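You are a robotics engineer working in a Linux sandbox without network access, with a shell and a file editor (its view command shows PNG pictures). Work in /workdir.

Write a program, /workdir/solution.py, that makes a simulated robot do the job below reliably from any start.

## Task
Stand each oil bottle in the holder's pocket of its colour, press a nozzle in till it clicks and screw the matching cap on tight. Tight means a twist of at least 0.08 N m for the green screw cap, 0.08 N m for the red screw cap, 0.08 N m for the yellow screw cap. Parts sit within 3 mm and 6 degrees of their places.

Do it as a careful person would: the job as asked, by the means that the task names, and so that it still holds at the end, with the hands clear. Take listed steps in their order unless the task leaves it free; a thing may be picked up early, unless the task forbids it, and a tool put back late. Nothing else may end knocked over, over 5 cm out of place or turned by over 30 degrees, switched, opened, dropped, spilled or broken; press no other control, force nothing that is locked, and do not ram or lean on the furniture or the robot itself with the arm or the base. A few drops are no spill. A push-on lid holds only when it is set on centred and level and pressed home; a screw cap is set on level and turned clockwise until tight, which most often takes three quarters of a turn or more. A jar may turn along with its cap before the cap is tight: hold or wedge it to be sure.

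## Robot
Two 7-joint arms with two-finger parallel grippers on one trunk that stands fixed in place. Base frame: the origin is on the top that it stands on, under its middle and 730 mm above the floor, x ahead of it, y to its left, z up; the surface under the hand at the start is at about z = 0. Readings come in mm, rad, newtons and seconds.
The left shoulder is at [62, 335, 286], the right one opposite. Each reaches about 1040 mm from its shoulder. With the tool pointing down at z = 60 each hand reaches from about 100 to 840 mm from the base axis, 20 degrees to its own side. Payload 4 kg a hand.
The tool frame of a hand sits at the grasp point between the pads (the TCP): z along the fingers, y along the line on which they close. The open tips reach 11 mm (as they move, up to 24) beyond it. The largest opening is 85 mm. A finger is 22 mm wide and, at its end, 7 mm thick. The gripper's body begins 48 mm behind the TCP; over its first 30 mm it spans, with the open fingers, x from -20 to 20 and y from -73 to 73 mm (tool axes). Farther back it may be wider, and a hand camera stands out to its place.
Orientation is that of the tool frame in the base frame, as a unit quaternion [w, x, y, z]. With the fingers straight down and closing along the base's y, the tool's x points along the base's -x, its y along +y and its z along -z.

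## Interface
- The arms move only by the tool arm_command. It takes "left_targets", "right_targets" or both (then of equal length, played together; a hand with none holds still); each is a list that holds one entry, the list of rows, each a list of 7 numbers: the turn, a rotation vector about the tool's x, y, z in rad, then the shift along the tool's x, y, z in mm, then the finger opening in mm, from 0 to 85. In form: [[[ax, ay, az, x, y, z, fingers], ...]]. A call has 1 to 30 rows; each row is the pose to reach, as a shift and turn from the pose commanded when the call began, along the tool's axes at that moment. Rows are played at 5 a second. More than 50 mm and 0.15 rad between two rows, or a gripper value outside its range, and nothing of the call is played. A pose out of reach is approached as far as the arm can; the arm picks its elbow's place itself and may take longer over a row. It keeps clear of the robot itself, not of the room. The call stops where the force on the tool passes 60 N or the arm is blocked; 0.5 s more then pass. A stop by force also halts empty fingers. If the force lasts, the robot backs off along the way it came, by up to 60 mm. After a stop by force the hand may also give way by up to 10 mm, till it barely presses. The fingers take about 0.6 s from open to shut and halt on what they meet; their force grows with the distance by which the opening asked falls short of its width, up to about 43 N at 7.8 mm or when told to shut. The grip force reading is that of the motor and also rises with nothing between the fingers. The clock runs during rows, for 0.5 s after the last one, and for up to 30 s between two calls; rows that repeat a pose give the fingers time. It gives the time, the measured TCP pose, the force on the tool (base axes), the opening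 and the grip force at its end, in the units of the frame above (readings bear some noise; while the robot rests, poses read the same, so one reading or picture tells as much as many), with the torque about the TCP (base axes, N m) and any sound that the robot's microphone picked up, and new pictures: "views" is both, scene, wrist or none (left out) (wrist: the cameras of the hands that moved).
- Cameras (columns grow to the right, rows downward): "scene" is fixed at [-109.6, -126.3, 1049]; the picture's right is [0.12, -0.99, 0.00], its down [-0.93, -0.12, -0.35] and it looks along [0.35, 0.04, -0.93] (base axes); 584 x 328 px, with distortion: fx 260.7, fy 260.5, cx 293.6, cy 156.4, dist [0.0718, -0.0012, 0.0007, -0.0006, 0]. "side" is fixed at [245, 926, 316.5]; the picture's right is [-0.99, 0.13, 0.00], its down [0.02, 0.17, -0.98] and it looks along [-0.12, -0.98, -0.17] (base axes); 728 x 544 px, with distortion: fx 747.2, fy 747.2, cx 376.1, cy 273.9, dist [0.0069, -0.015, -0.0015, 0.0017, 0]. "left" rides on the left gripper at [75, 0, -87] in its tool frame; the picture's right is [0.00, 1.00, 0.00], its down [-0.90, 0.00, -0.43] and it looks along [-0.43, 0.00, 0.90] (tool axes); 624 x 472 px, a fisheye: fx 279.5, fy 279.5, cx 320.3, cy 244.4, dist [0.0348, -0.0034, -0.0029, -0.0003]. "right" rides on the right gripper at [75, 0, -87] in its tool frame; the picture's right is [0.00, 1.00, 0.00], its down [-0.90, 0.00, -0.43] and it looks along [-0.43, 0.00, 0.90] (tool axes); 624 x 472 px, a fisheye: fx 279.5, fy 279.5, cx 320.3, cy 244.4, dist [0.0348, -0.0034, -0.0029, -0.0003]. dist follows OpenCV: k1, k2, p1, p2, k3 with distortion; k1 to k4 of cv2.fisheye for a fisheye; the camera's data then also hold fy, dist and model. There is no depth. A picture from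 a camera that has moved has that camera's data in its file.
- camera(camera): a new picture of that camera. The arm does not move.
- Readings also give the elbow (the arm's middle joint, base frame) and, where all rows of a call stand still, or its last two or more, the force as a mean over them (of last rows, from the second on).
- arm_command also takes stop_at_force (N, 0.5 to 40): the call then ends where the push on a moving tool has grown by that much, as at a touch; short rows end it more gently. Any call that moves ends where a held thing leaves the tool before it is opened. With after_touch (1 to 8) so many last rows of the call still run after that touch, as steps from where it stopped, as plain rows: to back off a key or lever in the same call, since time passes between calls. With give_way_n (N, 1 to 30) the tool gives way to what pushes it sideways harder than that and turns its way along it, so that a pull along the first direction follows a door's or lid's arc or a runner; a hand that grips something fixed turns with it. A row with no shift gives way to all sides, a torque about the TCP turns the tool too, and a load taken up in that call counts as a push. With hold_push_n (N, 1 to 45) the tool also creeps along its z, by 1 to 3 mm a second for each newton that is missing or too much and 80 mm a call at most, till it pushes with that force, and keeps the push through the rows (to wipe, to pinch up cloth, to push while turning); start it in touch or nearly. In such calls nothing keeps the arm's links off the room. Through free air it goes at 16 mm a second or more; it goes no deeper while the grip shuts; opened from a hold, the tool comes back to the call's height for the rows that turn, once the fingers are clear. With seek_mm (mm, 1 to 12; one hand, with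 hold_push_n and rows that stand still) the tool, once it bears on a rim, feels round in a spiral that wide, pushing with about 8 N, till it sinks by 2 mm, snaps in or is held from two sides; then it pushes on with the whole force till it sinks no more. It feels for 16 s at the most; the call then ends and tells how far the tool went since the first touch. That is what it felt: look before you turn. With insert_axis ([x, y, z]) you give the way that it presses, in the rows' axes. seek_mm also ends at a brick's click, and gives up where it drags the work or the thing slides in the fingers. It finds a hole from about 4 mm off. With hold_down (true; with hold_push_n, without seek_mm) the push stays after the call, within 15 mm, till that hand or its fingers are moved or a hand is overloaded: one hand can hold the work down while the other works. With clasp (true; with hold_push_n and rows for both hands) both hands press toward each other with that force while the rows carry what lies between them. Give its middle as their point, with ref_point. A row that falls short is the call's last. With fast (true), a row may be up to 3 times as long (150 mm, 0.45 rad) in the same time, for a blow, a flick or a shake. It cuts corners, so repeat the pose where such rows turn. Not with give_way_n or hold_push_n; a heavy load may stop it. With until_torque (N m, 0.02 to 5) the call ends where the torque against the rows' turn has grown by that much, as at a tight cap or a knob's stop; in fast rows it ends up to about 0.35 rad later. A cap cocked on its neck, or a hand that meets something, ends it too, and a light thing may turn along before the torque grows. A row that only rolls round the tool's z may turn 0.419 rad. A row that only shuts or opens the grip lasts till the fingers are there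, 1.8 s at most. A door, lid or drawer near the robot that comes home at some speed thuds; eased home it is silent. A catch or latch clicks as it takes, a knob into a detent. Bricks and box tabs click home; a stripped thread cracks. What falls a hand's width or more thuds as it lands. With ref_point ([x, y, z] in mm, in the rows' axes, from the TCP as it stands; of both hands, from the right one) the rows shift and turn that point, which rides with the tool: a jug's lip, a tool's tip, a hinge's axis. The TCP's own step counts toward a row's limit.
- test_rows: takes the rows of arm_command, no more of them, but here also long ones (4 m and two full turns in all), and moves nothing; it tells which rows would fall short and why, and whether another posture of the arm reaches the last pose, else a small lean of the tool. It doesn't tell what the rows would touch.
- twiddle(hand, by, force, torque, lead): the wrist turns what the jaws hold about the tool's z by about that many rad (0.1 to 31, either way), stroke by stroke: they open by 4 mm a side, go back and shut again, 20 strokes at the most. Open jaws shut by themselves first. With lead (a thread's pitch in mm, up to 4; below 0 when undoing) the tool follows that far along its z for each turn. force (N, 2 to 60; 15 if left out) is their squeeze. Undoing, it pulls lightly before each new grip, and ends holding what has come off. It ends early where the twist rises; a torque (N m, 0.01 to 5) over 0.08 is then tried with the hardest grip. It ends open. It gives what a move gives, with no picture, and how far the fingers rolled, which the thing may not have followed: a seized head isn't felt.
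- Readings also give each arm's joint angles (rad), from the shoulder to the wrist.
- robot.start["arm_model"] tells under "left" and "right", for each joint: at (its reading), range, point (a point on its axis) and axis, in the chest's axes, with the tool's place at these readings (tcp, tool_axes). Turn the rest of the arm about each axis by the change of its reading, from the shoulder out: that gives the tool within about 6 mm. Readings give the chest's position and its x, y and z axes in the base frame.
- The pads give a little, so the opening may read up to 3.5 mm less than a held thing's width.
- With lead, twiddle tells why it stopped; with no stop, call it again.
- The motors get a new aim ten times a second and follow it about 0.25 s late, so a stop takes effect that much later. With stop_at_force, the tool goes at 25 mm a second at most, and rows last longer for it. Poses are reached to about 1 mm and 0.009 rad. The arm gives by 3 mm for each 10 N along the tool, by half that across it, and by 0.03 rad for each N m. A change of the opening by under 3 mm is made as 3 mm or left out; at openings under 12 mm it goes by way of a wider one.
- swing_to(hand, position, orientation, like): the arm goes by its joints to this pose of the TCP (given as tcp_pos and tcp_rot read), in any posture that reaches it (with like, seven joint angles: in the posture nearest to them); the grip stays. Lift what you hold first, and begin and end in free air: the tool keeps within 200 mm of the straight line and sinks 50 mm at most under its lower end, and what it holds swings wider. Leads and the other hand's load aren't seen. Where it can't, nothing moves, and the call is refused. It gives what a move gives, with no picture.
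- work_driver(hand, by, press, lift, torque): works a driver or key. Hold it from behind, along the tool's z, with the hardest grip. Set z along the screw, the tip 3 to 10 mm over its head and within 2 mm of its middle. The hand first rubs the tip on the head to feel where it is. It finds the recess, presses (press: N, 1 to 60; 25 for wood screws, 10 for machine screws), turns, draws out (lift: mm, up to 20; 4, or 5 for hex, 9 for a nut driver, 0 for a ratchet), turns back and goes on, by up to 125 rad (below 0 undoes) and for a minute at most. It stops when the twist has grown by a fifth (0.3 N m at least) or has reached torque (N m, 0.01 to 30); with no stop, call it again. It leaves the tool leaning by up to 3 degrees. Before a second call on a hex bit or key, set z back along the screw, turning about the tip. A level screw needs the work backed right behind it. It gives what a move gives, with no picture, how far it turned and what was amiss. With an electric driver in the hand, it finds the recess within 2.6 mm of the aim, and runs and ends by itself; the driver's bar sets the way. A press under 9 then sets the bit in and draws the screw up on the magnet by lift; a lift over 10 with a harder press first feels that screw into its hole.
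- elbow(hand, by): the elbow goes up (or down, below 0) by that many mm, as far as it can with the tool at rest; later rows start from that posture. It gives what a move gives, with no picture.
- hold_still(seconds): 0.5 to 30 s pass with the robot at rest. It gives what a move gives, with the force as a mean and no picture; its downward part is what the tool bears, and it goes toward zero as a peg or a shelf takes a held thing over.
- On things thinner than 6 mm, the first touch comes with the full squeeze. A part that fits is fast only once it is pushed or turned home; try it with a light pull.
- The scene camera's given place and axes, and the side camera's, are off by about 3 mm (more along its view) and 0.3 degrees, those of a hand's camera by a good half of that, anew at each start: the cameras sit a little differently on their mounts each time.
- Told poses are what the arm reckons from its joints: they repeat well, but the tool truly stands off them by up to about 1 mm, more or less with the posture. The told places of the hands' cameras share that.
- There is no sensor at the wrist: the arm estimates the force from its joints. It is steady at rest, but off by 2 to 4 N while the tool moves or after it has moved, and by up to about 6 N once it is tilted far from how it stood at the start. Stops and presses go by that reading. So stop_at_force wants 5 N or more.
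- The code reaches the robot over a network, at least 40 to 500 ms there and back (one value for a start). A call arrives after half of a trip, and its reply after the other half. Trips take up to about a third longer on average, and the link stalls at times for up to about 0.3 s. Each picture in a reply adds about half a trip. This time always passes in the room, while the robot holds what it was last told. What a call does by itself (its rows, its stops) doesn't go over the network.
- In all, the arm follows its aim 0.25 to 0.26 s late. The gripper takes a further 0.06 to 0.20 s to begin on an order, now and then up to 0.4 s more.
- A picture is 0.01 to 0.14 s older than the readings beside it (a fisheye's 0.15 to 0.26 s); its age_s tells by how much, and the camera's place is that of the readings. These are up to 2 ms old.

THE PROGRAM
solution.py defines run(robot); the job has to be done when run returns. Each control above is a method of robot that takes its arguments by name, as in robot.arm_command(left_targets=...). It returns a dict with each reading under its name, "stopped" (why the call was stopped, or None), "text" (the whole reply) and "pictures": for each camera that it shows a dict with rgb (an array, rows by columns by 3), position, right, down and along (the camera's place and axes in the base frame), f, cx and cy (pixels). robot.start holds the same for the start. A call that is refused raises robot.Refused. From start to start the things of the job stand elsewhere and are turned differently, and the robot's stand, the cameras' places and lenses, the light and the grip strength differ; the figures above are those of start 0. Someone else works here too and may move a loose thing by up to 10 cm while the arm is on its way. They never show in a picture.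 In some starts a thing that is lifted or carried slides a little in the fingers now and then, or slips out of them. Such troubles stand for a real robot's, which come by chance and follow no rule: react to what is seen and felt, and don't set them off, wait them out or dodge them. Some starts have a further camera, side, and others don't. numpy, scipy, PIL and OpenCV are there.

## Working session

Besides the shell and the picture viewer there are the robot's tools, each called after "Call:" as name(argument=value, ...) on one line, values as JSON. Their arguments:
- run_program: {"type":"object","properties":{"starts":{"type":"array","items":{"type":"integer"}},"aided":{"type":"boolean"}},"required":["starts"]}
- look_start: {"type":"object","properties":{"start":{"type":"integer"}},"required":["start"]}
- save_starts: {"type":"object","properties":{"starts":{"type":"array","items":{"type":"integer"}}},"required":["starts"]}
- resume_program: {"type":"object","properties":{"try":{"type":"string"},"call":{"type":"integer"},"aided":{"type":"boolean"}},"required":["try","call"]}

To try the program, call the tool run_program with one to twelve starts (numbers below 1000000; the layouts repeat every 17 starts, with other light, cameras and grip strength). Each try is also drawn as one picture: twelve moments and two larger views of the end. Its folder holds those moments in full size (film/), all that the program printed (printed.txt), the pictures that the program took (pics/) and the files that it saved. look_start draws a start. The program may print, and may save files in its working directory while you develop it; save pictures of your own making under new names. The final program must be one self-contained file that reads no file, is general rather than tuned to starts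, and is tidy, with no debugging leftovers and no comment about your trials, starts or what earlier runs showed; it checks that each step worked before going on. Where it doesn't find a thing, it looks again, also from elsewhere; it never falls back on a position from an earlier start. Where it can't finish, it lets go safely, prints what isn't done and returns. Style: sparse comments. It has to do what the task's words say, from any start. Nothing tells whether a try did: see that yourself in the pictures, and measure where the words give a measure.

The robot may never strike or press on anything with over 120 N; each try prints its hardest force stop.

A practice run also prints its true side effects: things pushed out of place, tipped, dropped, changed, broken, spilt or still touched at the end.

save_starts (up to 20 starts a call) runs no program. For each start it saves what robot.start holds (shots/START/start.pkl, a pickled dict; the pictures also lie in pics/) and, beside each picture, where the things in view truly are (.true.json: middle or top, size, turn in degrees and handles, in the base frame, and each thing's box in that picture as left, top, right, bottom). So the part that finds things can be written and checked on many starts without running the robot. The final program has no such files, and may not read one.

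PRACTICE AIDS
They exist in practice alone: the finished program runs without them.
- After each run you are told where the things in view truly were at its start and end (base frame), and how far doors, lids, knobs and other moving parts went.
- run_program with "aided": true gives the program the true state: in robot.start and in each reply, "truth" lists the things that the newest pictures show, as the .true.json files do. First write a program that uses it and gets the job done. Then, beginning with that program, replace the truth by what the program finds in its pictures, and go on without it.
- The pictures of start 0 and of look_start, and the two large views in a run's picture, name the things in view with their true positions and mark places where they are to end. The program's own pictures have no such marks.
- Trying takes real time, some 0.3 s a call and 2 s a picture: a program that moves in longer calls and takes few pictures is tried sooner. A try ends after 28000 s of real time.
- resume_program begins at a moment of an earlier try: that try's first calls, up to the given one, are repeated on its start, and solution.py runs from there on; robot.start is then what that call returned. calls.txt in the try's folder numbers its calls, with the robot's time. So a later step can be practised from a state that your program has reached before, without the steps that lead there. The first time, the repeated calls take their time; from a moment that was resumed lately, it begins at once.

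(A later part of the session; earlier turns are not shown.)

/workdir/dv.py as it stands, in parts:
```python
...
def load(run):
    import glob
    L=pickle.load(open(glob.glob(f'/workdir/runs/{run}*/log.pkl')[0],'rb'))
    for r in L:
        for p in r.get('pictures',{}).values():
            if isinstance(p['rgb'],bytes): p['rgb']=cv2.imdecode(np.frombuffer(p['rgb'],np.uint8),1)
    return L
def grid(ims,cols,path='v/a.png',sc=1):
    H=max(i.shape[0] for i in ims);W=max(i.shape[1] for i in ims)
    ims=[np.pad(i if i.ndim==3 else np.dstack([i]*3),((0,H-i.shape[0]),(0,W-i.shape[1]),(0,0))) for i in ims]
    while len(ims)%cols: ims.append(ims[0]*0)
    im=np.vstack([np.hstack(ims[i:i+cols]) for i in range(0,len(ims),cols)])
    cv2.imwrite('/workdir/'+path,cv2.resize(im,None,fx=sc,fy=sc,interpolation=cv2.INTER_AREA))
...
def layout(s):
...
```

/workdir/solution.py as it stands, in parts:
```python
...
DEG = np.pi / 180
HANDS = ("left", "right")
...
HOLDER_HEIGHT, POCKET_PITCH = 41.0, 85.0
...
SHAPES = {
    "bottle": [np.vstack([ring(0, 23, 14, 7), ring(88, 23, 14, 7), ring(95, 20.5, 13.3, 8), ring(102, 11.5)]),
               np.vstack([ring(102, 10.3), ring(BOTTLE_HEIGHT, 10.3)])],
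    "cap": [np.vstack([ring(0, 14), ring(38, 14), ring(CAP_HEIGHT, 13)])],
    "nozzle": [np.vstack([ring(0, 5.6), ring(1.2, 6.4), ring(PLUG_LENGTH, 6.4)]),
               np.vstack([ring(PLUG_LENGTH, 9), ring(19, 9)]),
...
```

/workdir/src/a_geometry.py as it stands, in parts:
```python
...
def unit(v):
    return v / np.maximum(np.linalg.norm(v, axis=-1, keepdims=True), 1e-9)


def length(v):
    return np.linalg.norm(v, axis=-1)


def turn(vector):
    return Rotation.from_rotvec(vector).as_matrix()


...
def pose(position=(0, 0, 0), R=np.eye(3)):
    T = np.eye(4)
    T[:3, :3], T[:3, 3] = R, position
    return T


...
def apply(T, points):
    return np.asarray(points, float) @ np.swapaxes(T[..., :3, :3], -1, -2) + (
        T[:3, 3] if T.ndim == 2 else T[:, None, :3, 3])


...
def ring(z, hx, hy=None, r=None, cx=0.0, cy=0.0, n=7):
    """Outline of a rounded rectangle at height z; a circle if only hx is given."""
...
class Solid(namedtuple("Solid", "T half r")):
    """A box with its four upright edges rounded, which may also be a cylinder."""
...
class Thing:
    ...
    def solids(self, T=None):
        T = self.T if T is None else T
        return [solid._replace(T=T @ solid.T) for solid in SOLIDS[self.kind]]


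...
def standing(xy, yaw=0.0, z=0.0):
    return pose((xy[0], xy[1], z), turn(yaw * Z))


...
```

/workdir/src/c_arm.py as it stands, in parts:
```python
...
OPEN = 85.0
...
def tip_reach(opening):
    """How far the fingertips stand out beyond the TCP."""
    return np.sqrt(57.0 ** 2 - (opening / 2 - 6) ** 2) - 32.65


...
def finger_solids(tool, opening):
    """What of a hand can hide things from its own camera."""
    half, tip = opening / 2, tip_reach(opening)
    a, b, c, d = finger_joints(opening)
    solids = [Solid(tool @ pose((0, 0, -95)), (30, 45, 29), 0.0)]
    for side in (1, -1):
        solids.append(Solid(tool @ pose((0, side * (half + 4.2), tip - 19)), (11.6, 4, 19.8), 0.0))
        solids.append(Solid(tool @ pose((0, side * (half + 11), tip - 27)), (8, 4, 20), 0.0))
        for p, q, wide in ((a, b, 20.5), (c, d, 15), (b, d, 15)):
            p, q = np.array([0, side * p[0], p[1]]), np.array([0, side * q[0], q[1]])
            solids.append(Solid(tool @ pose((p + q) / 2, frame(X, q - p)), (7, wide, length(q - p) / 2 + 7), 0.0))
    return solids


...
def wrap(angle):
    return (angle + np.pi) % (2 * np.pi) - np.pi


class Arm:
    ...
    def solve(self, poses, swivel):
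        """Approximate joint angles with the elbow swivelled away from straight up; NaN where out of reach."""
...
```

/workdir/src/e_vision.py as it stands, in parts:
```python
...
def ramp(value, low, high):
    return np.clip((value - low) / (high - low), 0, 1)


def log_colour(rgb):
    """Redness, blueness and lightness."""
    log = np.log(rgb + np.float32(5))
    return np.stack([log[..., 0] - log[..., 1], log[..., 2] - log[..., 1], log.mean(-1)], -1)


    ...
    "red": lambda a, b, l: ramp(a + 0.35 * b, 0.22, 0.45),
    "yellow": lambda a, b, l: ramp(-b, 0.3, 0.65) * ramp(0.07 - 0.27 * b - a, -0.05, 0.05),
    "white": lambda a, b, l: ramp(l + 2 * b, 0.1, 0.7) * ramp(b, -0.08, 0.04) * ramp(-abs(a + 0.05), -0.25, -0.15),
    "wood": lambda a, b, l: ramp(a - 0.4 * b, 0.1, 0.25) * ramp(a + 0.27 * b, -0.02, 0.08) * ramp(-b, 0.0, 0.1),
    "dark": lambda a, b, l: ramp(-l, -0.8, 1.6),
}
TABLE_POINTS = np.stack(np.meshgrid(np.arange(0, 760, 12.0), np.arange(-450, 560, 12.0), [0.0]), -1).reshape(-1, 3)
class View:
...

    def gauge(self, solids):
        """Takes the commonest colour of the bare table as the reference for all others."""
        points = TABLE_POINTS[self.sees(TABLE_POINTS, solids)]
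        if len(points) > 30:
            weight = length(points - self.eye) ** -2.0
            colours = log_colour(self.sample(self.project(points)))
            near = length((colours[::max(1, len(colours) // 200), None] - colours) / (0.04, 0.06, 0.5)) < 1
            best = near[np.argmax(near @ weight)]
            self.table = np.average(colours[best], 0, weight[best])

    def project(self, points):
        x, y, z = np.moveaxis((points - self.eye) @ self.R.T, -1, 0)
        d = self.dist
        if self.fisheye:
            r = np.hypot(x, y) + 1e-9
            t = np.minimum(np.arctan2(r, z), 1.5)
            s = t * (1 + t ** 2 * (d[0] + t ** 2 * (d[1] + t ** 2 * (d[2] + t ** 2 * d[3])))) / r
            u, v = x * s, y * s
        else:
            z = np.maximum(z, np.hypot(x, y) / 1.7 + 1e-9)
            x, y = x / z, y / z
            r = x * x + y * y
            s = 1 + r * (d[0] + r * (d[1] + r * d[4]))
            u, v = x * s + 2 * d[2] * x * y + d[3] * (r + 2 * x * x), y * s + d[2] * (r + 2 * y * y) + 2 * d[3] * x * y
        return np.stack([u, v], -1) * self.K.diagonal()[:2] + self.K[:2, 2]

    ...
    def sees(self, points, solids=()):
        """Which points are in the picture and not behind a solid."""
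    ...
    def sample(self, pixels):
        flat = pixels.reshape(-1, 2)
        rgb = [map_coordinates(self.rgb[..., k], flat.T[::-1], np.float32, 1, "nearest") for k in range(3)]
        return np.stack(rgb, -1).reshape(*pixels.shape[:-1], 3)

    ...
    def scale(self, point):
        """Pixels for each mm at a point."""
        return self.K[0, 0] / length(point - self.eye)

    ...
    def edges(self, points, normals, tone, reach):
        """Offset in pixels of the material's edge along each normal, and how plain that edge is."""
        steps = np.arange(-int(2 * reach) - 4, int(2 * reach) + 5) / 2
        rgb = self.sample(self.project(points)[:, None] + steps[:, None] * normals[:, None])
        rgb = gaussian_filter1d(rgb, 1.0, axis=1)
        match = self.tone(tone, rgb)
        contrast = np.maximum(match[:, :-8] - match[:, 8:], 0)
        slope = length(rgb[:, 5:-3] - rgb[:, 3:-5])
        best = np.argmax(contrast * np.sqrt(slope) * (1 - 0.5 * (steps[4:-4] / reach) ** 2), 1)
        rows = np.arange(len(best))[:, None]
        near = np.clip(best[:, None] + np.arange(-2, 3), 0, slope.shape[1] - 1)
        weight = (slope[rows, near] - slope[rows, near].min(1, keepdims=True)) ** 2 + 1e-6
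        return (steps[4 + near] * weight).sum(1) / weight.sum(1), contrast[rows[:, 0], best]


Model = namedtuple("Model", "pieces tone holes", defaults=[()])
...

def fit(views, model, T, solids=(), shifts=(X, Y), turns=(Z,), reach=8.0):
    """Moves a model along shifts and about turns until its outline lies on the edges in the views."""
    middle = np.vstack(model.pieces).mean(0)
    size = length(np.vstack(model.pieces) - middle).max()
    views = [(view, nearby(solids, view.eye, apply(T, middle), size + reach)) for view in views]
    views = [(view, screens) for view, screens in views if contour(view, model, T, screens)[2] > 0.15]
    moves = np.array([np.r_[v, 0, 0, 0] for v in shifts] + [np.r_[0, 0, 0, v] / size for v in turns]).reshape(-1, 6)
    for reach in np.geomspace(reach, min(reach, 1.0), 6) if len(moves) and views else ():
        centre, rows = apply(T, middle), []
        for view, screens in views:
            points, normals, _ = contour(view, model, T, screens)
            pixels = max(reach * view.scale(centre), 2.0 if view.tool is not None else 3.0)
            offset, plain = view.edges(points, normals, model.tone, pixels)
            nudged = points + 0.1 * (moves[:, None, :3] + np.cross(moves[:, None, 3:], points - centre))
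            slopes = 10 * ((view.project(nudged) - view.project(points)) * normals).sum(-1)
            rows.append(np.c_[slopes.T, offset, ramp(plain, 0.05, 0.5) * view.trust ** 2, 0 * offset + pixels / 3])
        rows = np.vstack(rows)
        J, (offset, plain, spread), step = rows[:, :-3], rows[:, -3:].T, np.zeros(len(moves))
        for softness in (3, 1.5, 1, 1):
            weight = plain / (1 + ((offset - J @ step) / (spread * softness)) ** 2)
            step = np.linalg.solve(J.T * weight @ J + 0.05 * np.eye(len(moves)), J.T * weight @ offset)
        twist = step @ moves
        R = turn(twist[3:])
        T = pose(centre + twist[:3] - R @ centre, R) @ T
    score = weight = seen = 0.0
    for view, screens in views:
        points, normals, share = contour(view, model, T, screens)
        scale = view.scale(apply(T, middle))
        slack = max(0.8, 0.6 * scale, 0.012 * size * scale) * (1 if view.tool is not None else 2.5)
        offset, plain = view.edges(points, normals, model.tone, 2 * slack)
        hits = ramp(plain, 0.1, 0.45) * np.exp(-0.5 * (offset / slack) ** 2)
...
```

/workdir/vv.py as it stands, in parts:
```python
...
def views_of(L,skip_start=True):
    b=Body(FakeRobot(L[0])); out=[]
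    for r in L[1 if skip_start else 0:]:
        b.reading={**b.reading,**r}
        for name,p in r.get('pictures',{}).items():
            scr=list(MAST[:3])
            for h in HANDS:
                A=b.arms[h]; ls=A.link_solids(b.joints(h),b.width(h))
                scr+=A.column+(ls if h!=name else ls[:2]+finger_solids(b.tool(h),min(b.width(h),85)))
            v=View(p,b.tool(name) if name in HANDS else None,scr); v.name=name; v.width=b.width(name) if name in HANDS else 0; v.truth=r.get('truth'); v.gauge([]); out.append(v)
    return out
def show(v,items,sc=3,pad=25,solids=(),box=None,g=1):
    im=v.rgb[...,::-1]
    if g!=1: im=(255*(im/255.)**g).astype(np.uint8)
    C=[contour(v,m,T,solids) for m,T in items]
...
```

View /workdir/v/a.png

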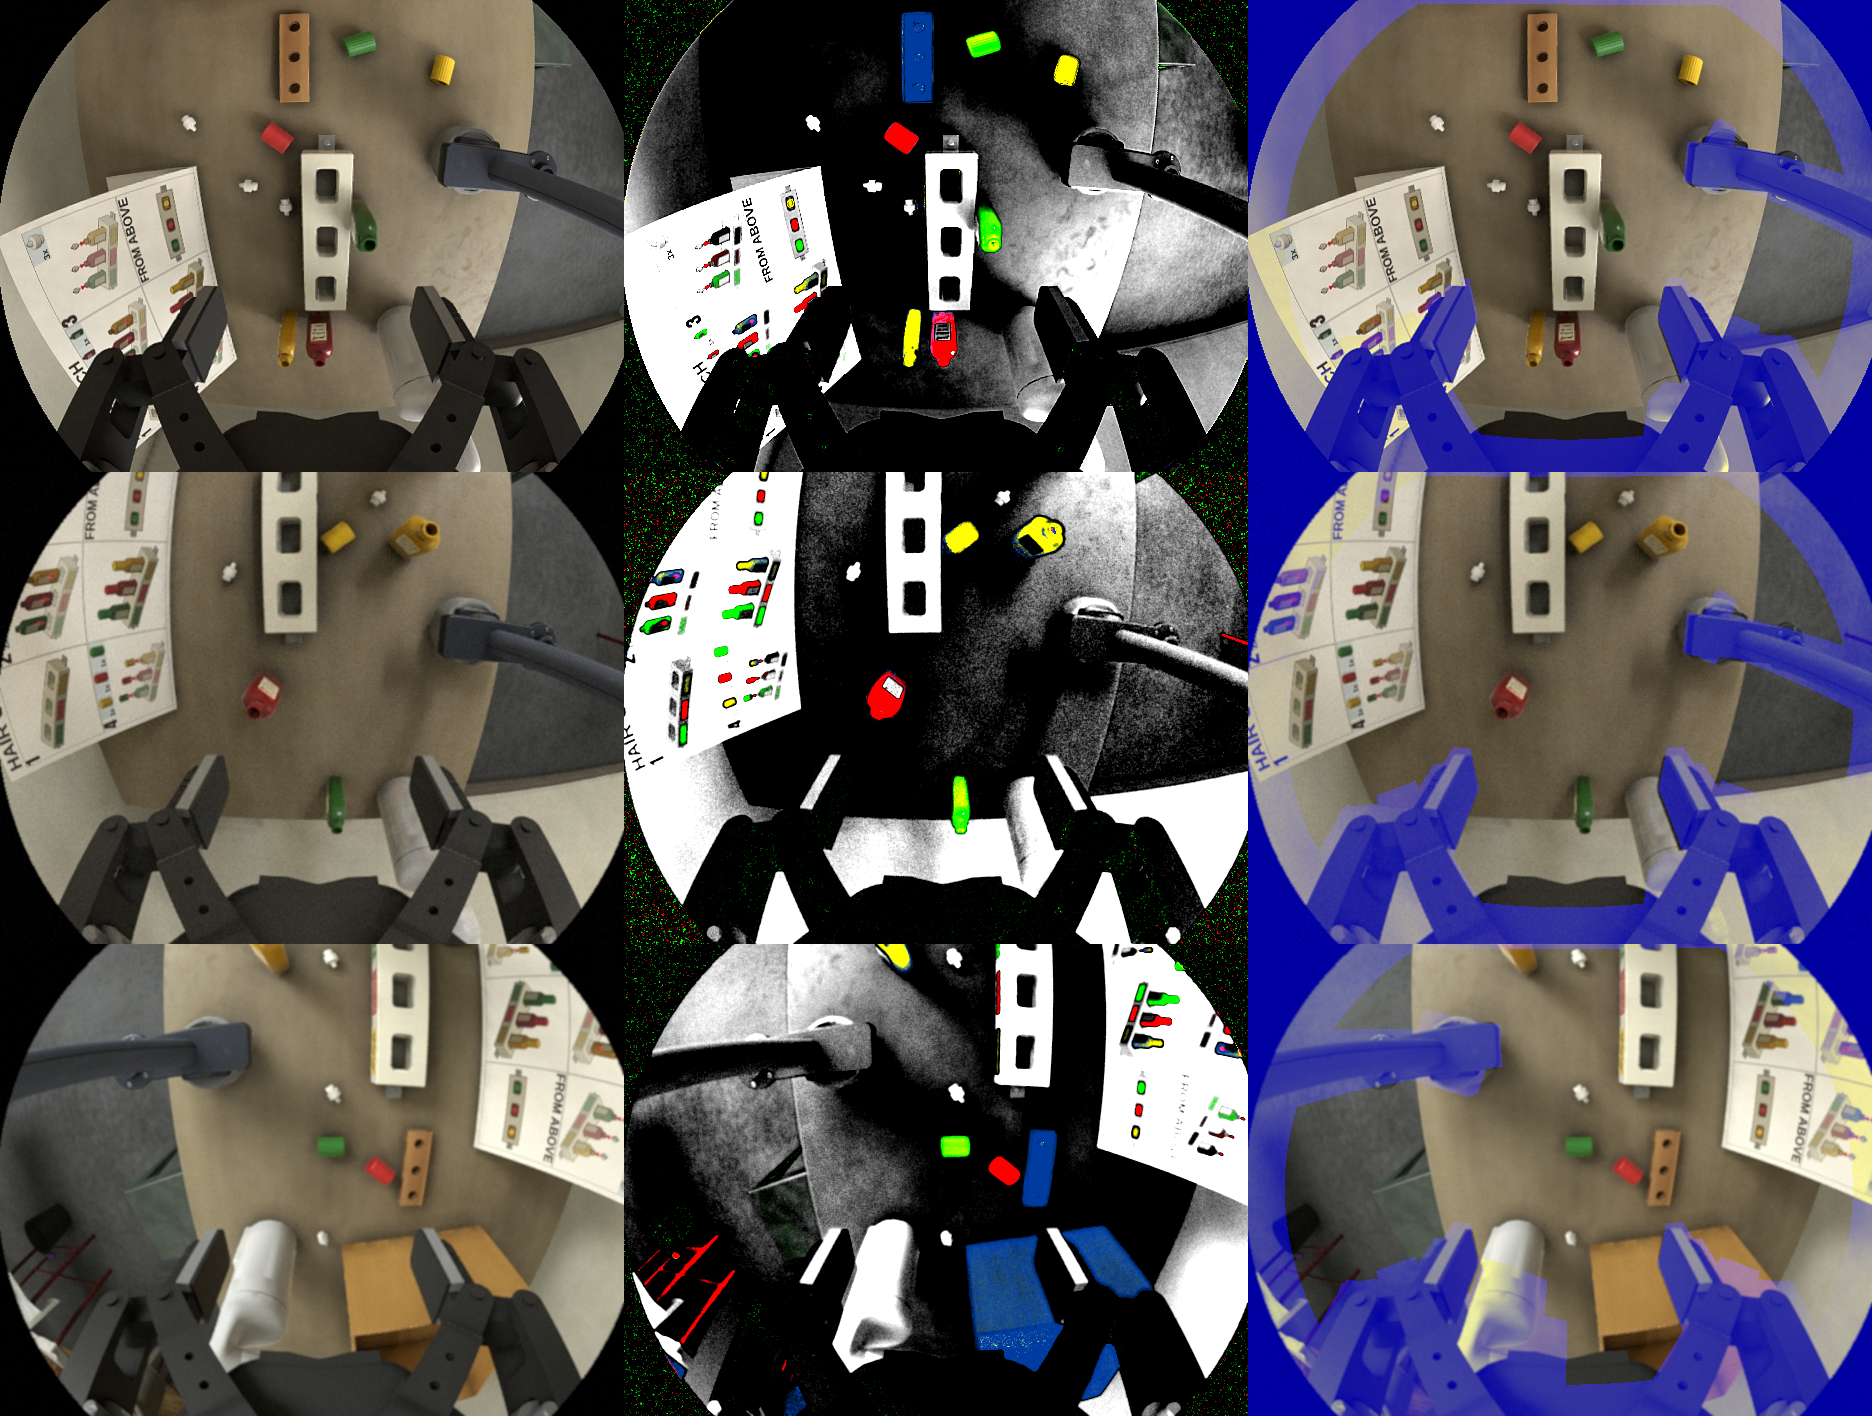

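```bash
cd /workdir && python3 - <<'EOF'
p='/workdir/src/e_vision.py'; s=open(p).read()
s=s.replace('''ramp(-b, 0.3, 0.65) * ramp(0.07 - 0.27 * b - a, -0.05, 0.05),''','''ramp(-b, 0.3, 0.65) * ramp(0.07 - 0.27 * b - a, -0.05, 0.05) * ramp(a, -0.25, -0.1),''')
s=s.replace('''ramp(l + 2 * b, 0.1, 0.7) * ramp(b, -0.08, 0.04) * ramp(-abs(a + 0.05), -0.25, -0.15),''','''np.clip(l + 2 * np.minimum(b, 0.2) - 2 * np.maximum(abs(a + 0.05) - 0.1, 0), -0.6, 1.5),''')
s=s.replace('''"dark": lambda a, b, l: ramp(-l, -0.8, 1.6),''','''"dark": lambda a, b, l: np.clip(0.5 - l, -0.6, 2.5),''')
s=s.replace('''contrast = np.maximum(match[:, :-8] - match[:, 8:], 0)''','''contrast = np.clip(match[:, :-8] - match[:, 8:], 0, 1) * ramp(match[:, :-8], -0.3, 0.2)''')
a=s.index("    def gauge("); b=s.index("    def project(")
s=s[:a]+'''    def table_colours(self, solids):
        points = TABLE_POINTS[self.sees(TABLE_POINTS, solids)]
        return log_colour(self.sample(self.project(points))), length(points - self.eye) ** -2.0

    def gauge(self, tint, solids):
        """Takes the bare table, whose tint in this camera is known, as the reference for all colours."""
        colours, weight = self.table_colours(solids)
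        bare = length((colours[:, :2] - tint) / (0.04, 0.07)) < 1
        self.table = np.append(tint, np.average(colours[bare, 2], 0, weight[bare]) if bare.sum() > 10 else 4.5)

'''+s[b:]
s+='''def table_tint(views):
    """The commonest tint of the table in views of one camera."""
    tints = np.vstack([view.table_colours([])[0][:, :2] for view in views])
    near = length((tints[::max(1, len(tints) // 150), None] - tints) / (0.03, 0.05)) < 1
    return tints[near[np.argmax(near.sum(1))]].mean(0)


def model_of(thing):
    if thing.kind == "holder":
        return Model([ring(HOLDER_HEIGHT, 130, 34, 0)], "white",
                     [ring(HOLDER_HEIGHT, 26.5, 17, 7, cx=k * POCKET_PITCH) for k in (-1, 0, 1)])
    return Model(SHAPES[thing.kind], thing.colour)


def border(z, hx, hy, cy=0.0):
    """Evenly spaced points round a rectangle."""
    corners = ring(z, hx, hy, 0, cy=cy)
    return np.vstack([np.linspace(a, b, 2 + int(5 * length(b - a) / (hx + hy)), endpoint=False)
                      for a, b in zip(corners, np.roll(corners, 1, 0))])


# For the search: cell size, number of headings, points that should show the thing and points that should not.
PROBES = {
    "holder": (6, 30, [border(41, 122, 26)], [border(41, 146, 50)] + 3 * [border(41, POCKET_PITCH, 1)[::6]]),
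    "stand": (6, 18, [border(14, 56, 12)], [border(14, 80, 34)]),
    "carton": (14, 24, [border(185, 160, 120), border(15, 160, 120)], [border(200, 215, 175), border(0, 215, 175)]),
    "leaflet": (10, 60, [border(20, 190, 1, -83), border(130, 190, 1, -17), border(245, 190, 1, 52)],
                [border(0, 210, 1, -125), border(290, 210, 1, 90), border(130, 240, 1, -17)[[0, 1, 8, 9]],
                 border(20, 240, 1, -83)[[0, 1, 8, 9]]]),
    "bottle": (4, 1, [ring(z, 8, n=2) for z in (12, 55, 95)], [ring(z, 38, n=3) for z in (55, 95)]),
    "cap": (4, 1, [ring(14, 6, n=2)], [ring(14, 30, n=3)]),
    "nozzle": (3, 1, [ring(11, 3, n=2)], [ring(11, 20, n=3)]),
}


def search(views, kind, tone, area, solids, count):
    """The likeliest places (x, y, heading) of a thing that rests on the level z of an area."""
    cell, headings, inside, outside = PROBES[kind]
    (x0, x1), (y0, y1), level = area
    margin = int(length(np.vstack(outside)[:, :2]).max() / cell) + 2
    xs, ys = (np.arange(a - margin * cell, b + margin * cell, cell) for a, b in ((x0, x1), (y0, y1)))
    layers = {}
    for z in set(np.vstack(inside + outside)[:, 2]):
        points = np.stack(np.broadcast_arrays(xs[:, None], ys, float(z + level)), -1).astype(np.float32)
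        total, weight = 0.0, 0.1
        for view in views:
            seen = view.sees(points[1::3, 1::3], solids).astype(np.float32)
            seen = cv2.resize(seen, points.shape[1::-1]) ** 2 * view.scale(points)
            rgb = cv2.remap(view.rgb, view.project(points).astype(np.float32), None, cv2.INTER_LINEAR)
            total, weight = total + seen * np.maximum(view.tone(tone, rgb), 0), weight + seen
        layers[z] = (total / weight).astype(np.float32)
    angles = np.arange(headings) / headings * (2 * np.pi if kind == "leaflet" else np.pi)
    scores = np.zeros((headings, len(xs) - 2 * margin, len(ys) - 2 * margin), np.float32)
    for score, angle in zip(scores, angles):
        for points, sign in ((np.vstack(inside), 1), (np.vstack(outside), -1)):
            for (i, j, _), z in zip(np.round(points @ turn(angle * Z).T / cell).astype(int) + margin, points[:, 2]):
                score += sign / len(points) * layers[z][i:i + score.shape[0], j:j + score.shape[1]]
    best = scores.max(0)
    peaks = np.argwhere((best == maximum_filter(best, 7)) & (best > 0.12))
    peaks = peaks[np.argsort(-best[tuple(peaks.T)])[:count]]
    return [(xs[i + margin], ys[j + margin], angles[scores[:, i, j].argmax()]) for i, j in peaks]


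'''
open(p,'w').write(s)
p='/workdir/src/c_arm.py'; s=open(p).read()
s=s.replace("Solid(tool @ pose((0, 0, -95)), (30, 45, 29), 0.0)","Solid(tool @ pose((0, 0, -92)), (34, 45, 29), 0.0)")
open(p,'w').write(s)
p='/workdir/vv.py'; s=open(p).read()
s=s.replace(" v.gauge([]); out.append(v)\n"," out.append(v)\n    for n in set(v.name for v in out):\n        vs=[v for v in out if v.name==n]; t=table_tint(vs[:5])\n        for v in vs: v.gauge(t,[])\n")
open(p,'w').write(s)
EOF
cat > t_fix.py <<'EOF'
exec(open('/workdir/vv.py').read())
print(border(41, POCKET_PITCH, 1)[:,:2].T, border(130, 240, 1, -17)[:,:2].T)
for s in dv.SURVEYS:
    V=views_of(dv.load(f'007_start{s}')); lay=dv.layout(s); solids=[]; out=f'{s} '
    for kind,tone in (('leaflet','white'),('carton','wood'),('holder','white'),('stand','wood')):
        t0=time.time(); th=Thing(kind,tone)
        C=search(V,kind,tone,((0,1100),(-800,700),0),solids,3); t1=time.time()
        F=[fit(V,model_of(th),standing(c,c[2]),solids,reach=3*PROBES[kind][0]) for c in C]
        f=max(F,key=lambda f:f.score); th.T=f.T; solids+=th.solids()
        _,_,c,y=next(o for o in lay if o[0]==kind)
        out+=f"| {kind[0]} {(f.T[:2,3]-c[:2]).round(1)} {wrap(2*(np.arctan2(f.T[1,0],f.T[0,0])-y*DEG))/2/DEG:.1f} {np.array([f.score for f in F])} {t1-t0:.1f}+{time.time()-t1:.1f}s"
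    print(out)
EOF
python3 t_fix.py
```

```text
[[ 85.    85.   -85.   -69.55 -54.09 -38.64 -23.18  -7.73   7.73  23.18  38.64  54.09  69.55 -85.   -85.    85.    69.55  54.09  38.64  23.18   7.73  -7.73 -23.18 -38.64 -54.09 -69.55]
 [  1.     0.     1.     1.     1.     1.     1.     1.     1.     1.     1.     1.     1.    -1.     0.    -1.    -1.    -1.    -1.    -1.    -1.    -1.    -1.    -1.    -1.    -1.  ]] [[ 240.    240.   -240.   -196.36 -152.73 -109.09  -65.45  -21.82   21.82   65.45  109.09  152.73  196.36 -240.   -240.    240.    196.36  152.73  109.09   65.45   21.82  -21.82  -65.45 -109.09
  -152.73 -196.36]
 [ -16.    -17.    -16.    -16.    -16.    -16.    -16.    -16.    -16.    -16.    -16.    -16.    -16.    -18.    -17.    -18.    -18.    -18.    -18.    -18.    -18.    -18.    -18.    -18.
   -18.    -18.  ]]
17 | l [-1.4 -0.6] -0.2 [0.7  0.27 0.16] 0.3+0.3s| c [-0.3  1.6] 0.4 [0.67 0.19] 0.2+0.2s| h [1.1 1. ] -0.5 [0.57 0.19 0.35] 0.1+0.6s| s [ -50.2 -162.6] -82.4 [0.54 0.74 0.8 ] 0.1+0.2s
18 | l [-481.2  379.4] -15.1 [0.09 0.   0.19] 0.3+0.2s| c [-8.1 -4.1] 0.1 [0.98 0.12] 0.1+0.1s| h [-0.5  0.1] -0.4 [0.44 0.33 0.28] 0.1+0.6s| s [-1.2  1.3] 0.1 [0.66 0.29 0.26] 0.1+0.1s
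19 | l [0.7 1. ] -0.4 [0.82 0.33 0.31] 0.3+0.3s| c [2.5 0.5] 0.1 [0.79 0.12] 0.1+0.2s| h [0.6 1. ] -0.0 [0.59 0.22 0.24] 0.1+0.6s| s [  47.5 -152.7] -82.9 [0.65 0.82 0.76] 0.1+0.2s
20 | l [-0.6  1. ] 0.1 [0.77 0.17 0.31] 0.3+0.3s| c [1.4 0.8] 0.3 [0.86 0.21] 0.1+0.1s| h [-2.   1.4] -0.0 [0.47 0.17 0.29] 0.1+0.6s| s [ -49.5 -167.9] -86.5 [0.64 0.8  0.26] 0.1+0.3s
22 | l [-2.1 -0.6] 0.3 [0.7  0.18 0.17] 0.3+0.4s| c [-0.3 -0.3] -0.1 [0.8 0.3] 0.2+0.2s| h [-2.   1.4] -0.2 [0.59 0.3  0.34] 0.2+0.7s| s [-0.5  0.2] 0.3 [0.75 0.31 0.  ] 0.1+0.3s
24 | l [-0.9  4.4] 0.8 [0.64 0.06 0.25] 0.4+0.2s| c [-1.7 -2.8] -0.3 [0.64] 0.2+0.1s| h [0.4 1.2] 0.0 [0.56 0.24 0.3 ] 0.2+0.7s| s [  91.9 -150.8] -83.4 [0.65 0.68 0.  ] 0.1+0.3s
25 | l [-3.9  2.5] 0.8 [0.73 0.22 0.18] 0.4+0.4s| c [-0.1  1.4] 0.2 [0.89 0.11 0.06] 0.2+0.3s| h [-2.7  2.5] -0.0 [0.65 0.27 0.43] 0.2+0.6s| s [-1.2  2.2] 0.0 [0.76 0.31 0.  ] 0.1+0.3s
28 | l [-0.6  0.6] 0.2 [0.86 0.04 0.05] 0.4+0.2s| c [0.4 1.7] -0.0 [0.84 0.17 0.13] 0.2+0.3s| h [-0.6  2.1] -0.1 [0.64 0.36 0.27] 0.2+0.5s| s [ -48.7 -164.6] -81.8 [0.64 0.   0.8 ] 0.1+0.3s
29 | l [-1.   0.5] -0.1 [0.68 0.27 0.23] 0.4+0.3s| c [-0.8 -0.6] -0.0 [0.84 0.14 0.09] 0.1+0.2s| h [0.7 1.2] -0.2 [0.65 0.24 0.43] 0.1+0.5s| s [  61.2 -152.2] -83.1 [0.81 0.85 0.34] 0.1+0.3s
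30 | l [-1.9  0.3] -0.8 [0.7  0.04 0.23] 0.3+0.2s| c [-1.1  0.2] -0.1 [0.82 0.18 0.19] 0.1+0.3s| h [-2.4  1.5] 0.1 [0.63 0.27 0.42] 0.1+0.6s| s [-1.   0.6] 0.2 [0.77 0.29 0.7 ] 0.1+0.3s
31 | l [-0.3  0.4] -0.2 [0.72 0.42 0.41] 0.3+0.4s| c [-1.  -0.3] -0.1 [0.74 0.21] 0.2+0.2s| h [ 0.5 -0.2] -0.1 [0.62 0.23 0.37] 0.1+0.6s| s [   5.  -157.4] -82.8 [0.69 0.83 0.82] 0.1+0.2s
```

```bash
cd /workdir && python3 - <<'EOF'
p='/workdir/src/e_vision.py'; s=open(p).read()
a=s.index("def border("); b=s.index("def search(")
s=s[:a]+'''def spots(z, xs, ys, cy=0.0):
    """Points at every pairing of the given x and y, to both sides."""
    return np.unique([(i * x, cy + j * y, z) for x in xs for y in ys for i in (1, -1) for j in (1, -1)], axis=0)


# For the search: cell size, number of headings, points that should show the thing and points that should not.
PROBES = {
    "holder": (6, 30, [spots(41, (0, 42, 85, 122), [26]), spots(41, (42, 122), [0])],
               [spots(41, (20, 60, 110), [52]), spots(41, (0, 12, 73, 85, 97, 148), [0])]),
    "stand": (6, 18, [spots(14, (20, 56), [12])], [spots(14, (0, 45), [34]), spots(14, [80], [10])]),
    "carton": (14, 24, [spots(z, (0, 80, 160), (0, 120)) for z in (15, 185)],
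               [spots(z, *xy) for z in (0, 200) for xy in (((0, 130), [175]), ([215], (0, 100)))]),
    "leaflet": (10, 60, [spots(z, (0, 100, 190), [0], 0.6 * z - 95) for z in (20, 130, 245)],
                [spots(z, xs, [0], 0.6 * z - 95) for z, xs in ((20, [240]), (130, [240]), (245, [240]), (300, (0, 150)))]
                + [spots(0, (0, 100, 190), [0], -125)]),
    "bottle": (4, 1, [ring(z, 8, n=2) for z in (12, 55, 95)], [ring(z, 38, n=3) for z in (55, 95)]),
    "cap": (4, 1, [ring(14, 6, n=2)], [ring(14, 30, n=3)]),
    "nozzle": (3, 1, [ring(11, 3, n=2)], [ring(11, 20, n=3)]),
}


'''+s[b:]
s+='''def camera_error(views):
    """How far a hand camera sits from its told place, in the tool's axes, as the open fingertips show it."""
    tip, errors = tip_reach(OPEN), []
    lines = [((-9, 42.5, tip), (9, 42.5, tip), Z), ((11, 43.5, tip), (11, 48, tip), Z),
             ((-11, 42.5, tip - 2), (-11, 42.5, tip - 28), -X)]
    points = np.vstack([np.linspace(a, b, 10) * (1, side, 1) for a, b, _ in lines for side in (1, -1)])
    along = np.repeat([np.subtract(b, a) * (1, side, 1) for a, b, _ in lines for side in (1, -1)], 10, 0)
    outward = np.repeat([out for _, _, out in lines], 20, 0)
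    error = np.zeros(3)
    for reach in (14, 8, 4, 2, 2):
        rows = []
        for view in views:
            def pixels(shift):
                return view.project(apply(view.tool, points - error + shift) + view.eye - view.told)
            normals = unit(pixels(0.01 * along) - pixels(0))[:, ::-1] * (1, -1)
            normals *= np.sign(((pixels(outward) - pixels(0)) * normals).sum(1))[:, None]
            slopes = np.array([((pixels(-axis) - pixels(0)) * normals).sum(1) for axis in np.eye(3)])
            offset, plain = view.edges(apply(view.tool, points - error) + view.eye - view.told, normals, "dark", reach)
            rows.append(np.c_[slopes.T, offset, plain])
        rows = np.vstack(rows)
        error = error + robust_step(rows[:, :3], rows[:, 3], rows[:, 4], reach / 4)
    dbg('cal', error, [np.round(np.median(rows.reshape(len(views),6,10,5)[:,k,:,3]),2) for k in range(6)])  #DBG
    return error


'''
s=s.replace('''        J, (offset, plain, spread), step = rows[:, :-3], rows[:, -3:].T, np.zeros(len(moves))
        for softness in (3, 1.5, 1, 1):
            weight = plain / (1 + ((offset - J @ step) / (spread * softness)) ** 2)
            step = np.linalg.solve(J.T * weight @ J + 0.05 * np.eye(len(moves)), J.T * weight @ offset)
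        twist = step @ moves
''','''        twist = robust_step(rows[:, :-3], *rows[:, -3:].T) @ moves
''')
s=s.replace('''def fit(views''','''def robust_step(J, offset, trust, spread):
    step = np.zeros(J.shape[1])
    for softness in (3, 1.5, 1, 1):
        weight = trust / (1 + ((offset - J @ step) / (spread * softness)) ** 2)
        step = np.linalg.solve(J.T * weight @ J + 0.05 * np.eye(len(step)), J.T * weight @ offset)
    return step


def fit(views''')
open(p,'w').write(s)
EOF
cat > t_cal.py <<'EOF'
exec(open('/workdir/vv.py').read())
E=[]
for s in dv.SURVEYS:
    V=views_of(dv.load(f'007_start{s}'))
    for h in HANDS:
        vs=[v for v in V if v.name==h]
        E.append(camera_error(vs))
_d=dbg
def dbg(*a): pass
for s in range(17):
    V=views_of([dv.pickle.load(open(f'shots/{s}/start.pkl','rb'))],False)
    for v in V:
        if v.name in HANDS: E.append(camera_error([v]))
E=np.array(E); print(E[22:].T); print(E[:22].mean(0),E[:22].std(0),np.median(E,0),E.mean(0))
EOF
python3 t_cal.py | sed 's/np.float64//g'
```

```text
  # cal [1.08 1.14 3.37] [(1.32), (0.84), (-0.35), (-0.74), (-1.08), (-1.38)]
  # cal [ 0.28  0.87 -2.01] [(-0.03), (1.24), (-1.29), (-1.78), (-1.86), (-0.39)]
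  # cal [ 1.72 -1.07  0.43] [(0.91), (0.31), (-1.02), (-0.27), (-1.03), (-1.79)]
  # cal [ 1.23 -0.79  1.09] [(0.12), (0.27), (-0.35), (-0.19), (-1.85), (-1.83)]
  # cal [ 1.04  0.42 -1.02] [(0.09), (0.76), (-1.96), (-1.96), (-0.22), (-0.13)]
  # cal [ 1.59 -0.94 -0.7 ] [(-0.15), (0.5), (-1.28), (-0.01), (-1.49), (-1.84)]
  # cal [-1.46 -1.15  4.73] [(0.24), (0.79), (-1.34), (-1.95), (-0.04), (-0.35)]
  # cal [ 1.04 -0.18  3.11] [(0.52), (1.48), (-0.86), (-0.18), (-1.96), (-0.56)]
  # cal [ 3.15 -0.32  0.96] [(0.76), (0.32), (-1.52), (-0.38), (-0.83), (-1.89)]
  # cal [ 1.4  -0.14  0.05] [(0.91), (0.72), (-1.12), (-1.48), (-1.09), (-1.2)]
  # cal [ 1.57 -0.35  1.7 ] [(0.96), (0.05), (-1.95), (-1.91), (-0.25), (-0.83)]
  # cal [ 3.97 -0.28  0.85] [(-0.92), (0.92), (-0.92), (-0.07), (-1.94), (-1.54)]
  # cal [ 2.96 -1.74  0.38] [(1.45), (0.21), (-1.26), (-1.07), (-0.57), (-1.84)]
  # cal [-0.03 -0.98  1.84] [(0.23), (0.74), (-1.66), (-0.63), (-1.2), (-0.58)]
  # cal [ 1.37 -0.5   0.39] [(0.01), (0.18), (-0.33), (0.16), (-0.11), (0.05)]
  # cal [-0.12 -0.68  1.42] [(-0.04), (1.31), (-1.15), (-0.08), (-1.91), (-1.36)]
  # cal [1.74 0.26 2.32] [(1.5), (0.95), (-0.51), (-1.08), (-0.67), (-1.48)]
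  # cal [0.63 0.07 0.62] [(-0.28), (1.38), (-1.4), (-1.53), (-1.82), (-0.49)]
  # cal [ 0.14 -1.36  4.31] [(1.32), (0.92), (-1.2), (-1.36), (-0.72), (-1.35)]
  # cal [2.69 0.97 0.24] [(-1.06), (1.08), (-0.66), (-0.05), (-1.88), (-1.41)]
  # cal [ 1.93 -0.73  0.72] [(1.43), (0.4), (-0.83), (-0.65), (-0.83), (-1.49)]
  # cal [ 1.92  0.18 -0.84] [(0.4), (1.79), (-1.08), (-0.26), (-1.86), (-0.32)]
[[-2.61 -1.07 -1.85  0.37 -0.12  1.78 -0.95  2.22 -1.66 -0.3   0.85  0.14 -0.87 -0.69 -1.13  0.61  0.89 -1.29  3.09  0.03 -0.97 -2.51  0.4  -0.07 -1.93  2.87 -1.2  -0.97  2.6   0.76 -0.73  1.92
  -1.47  2.08]
 [-0.82 -0.09 -1.62 -0.39  1.22 -1.64  0.45 -0.08  0.53 -0.05  1.8  -0.24 -0.77  0.57  0.88  0.93  1.51 -0.45 -0.89  1.49  0.18 -0.23  0.48  1.15  0.95  0.4  -0.98 -2.46 -0.2  -2.8  -1.46 -0.08
   0.6   0.43]
 [ 0.64 -0.3   1.51  3.98  0.84  2.45 -1.62  0.18  4.18  0.41  2.13  4.36  2.66  1.16  4.17 -0.39 -1.72  0.92 -3.3   4.96  3.9   5.9   2.22  4.19  1.23  1.99  1.29 -2.79  2.42  4.16  1.82  4.05
   0.82 -2.59]]
[ 1.36 -0.33  1.09] [1.19 0.75 1.65] [ 0.51 -0.16  1.2 ] [ 0.5  -0.16  1.43]
```

```bash
cd /workdir && cat > t_cal2.py <<'EOF'
exec(open('/workdir/vv.py').read())
ims=[]
for s in (17,25,30):
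    V=views_of(dv.load(f'007_start{s}'))
    vs=[v for v in V if v.name=='left']; e=camera_error(vs); v=vs[2]
    for x0 in (160,395):
        y0=270; sc=7
        im=(255*(v.rgb[y0:y0+120,x0:x0+85,::-1]/255)**.6).astype(np.uint8)
        im=cv2.resize(im,None,fx=sc,fy=sc,interpolation=cv2.INTER_CUBIC)
        tip=tip_reach(85)
        for sd in (1,-1):
            for P in [(11,42.5,tip),(-11,42.5,tip),(11,50,tip),(11,42.5,tip-37.5),(-11,42.5,tip-37.5),(11,50,tip-37.5)]:
                p=v.project(apply(v.tool,np.array(P)*(1,sd,1)-e))
                cv2.circle(im,tuple(np.round(((p-(x0,y0)+.5)*sc-.5)*16).astype(int)),40,(255,0,255),-1,cv2.LINE_AA,4)
        ims.append(im)
dv.grid(ims[:3]+ims[3:],3)
EOF
python3 t_cal2.py >/dev/null
```

```text
(no output)
```

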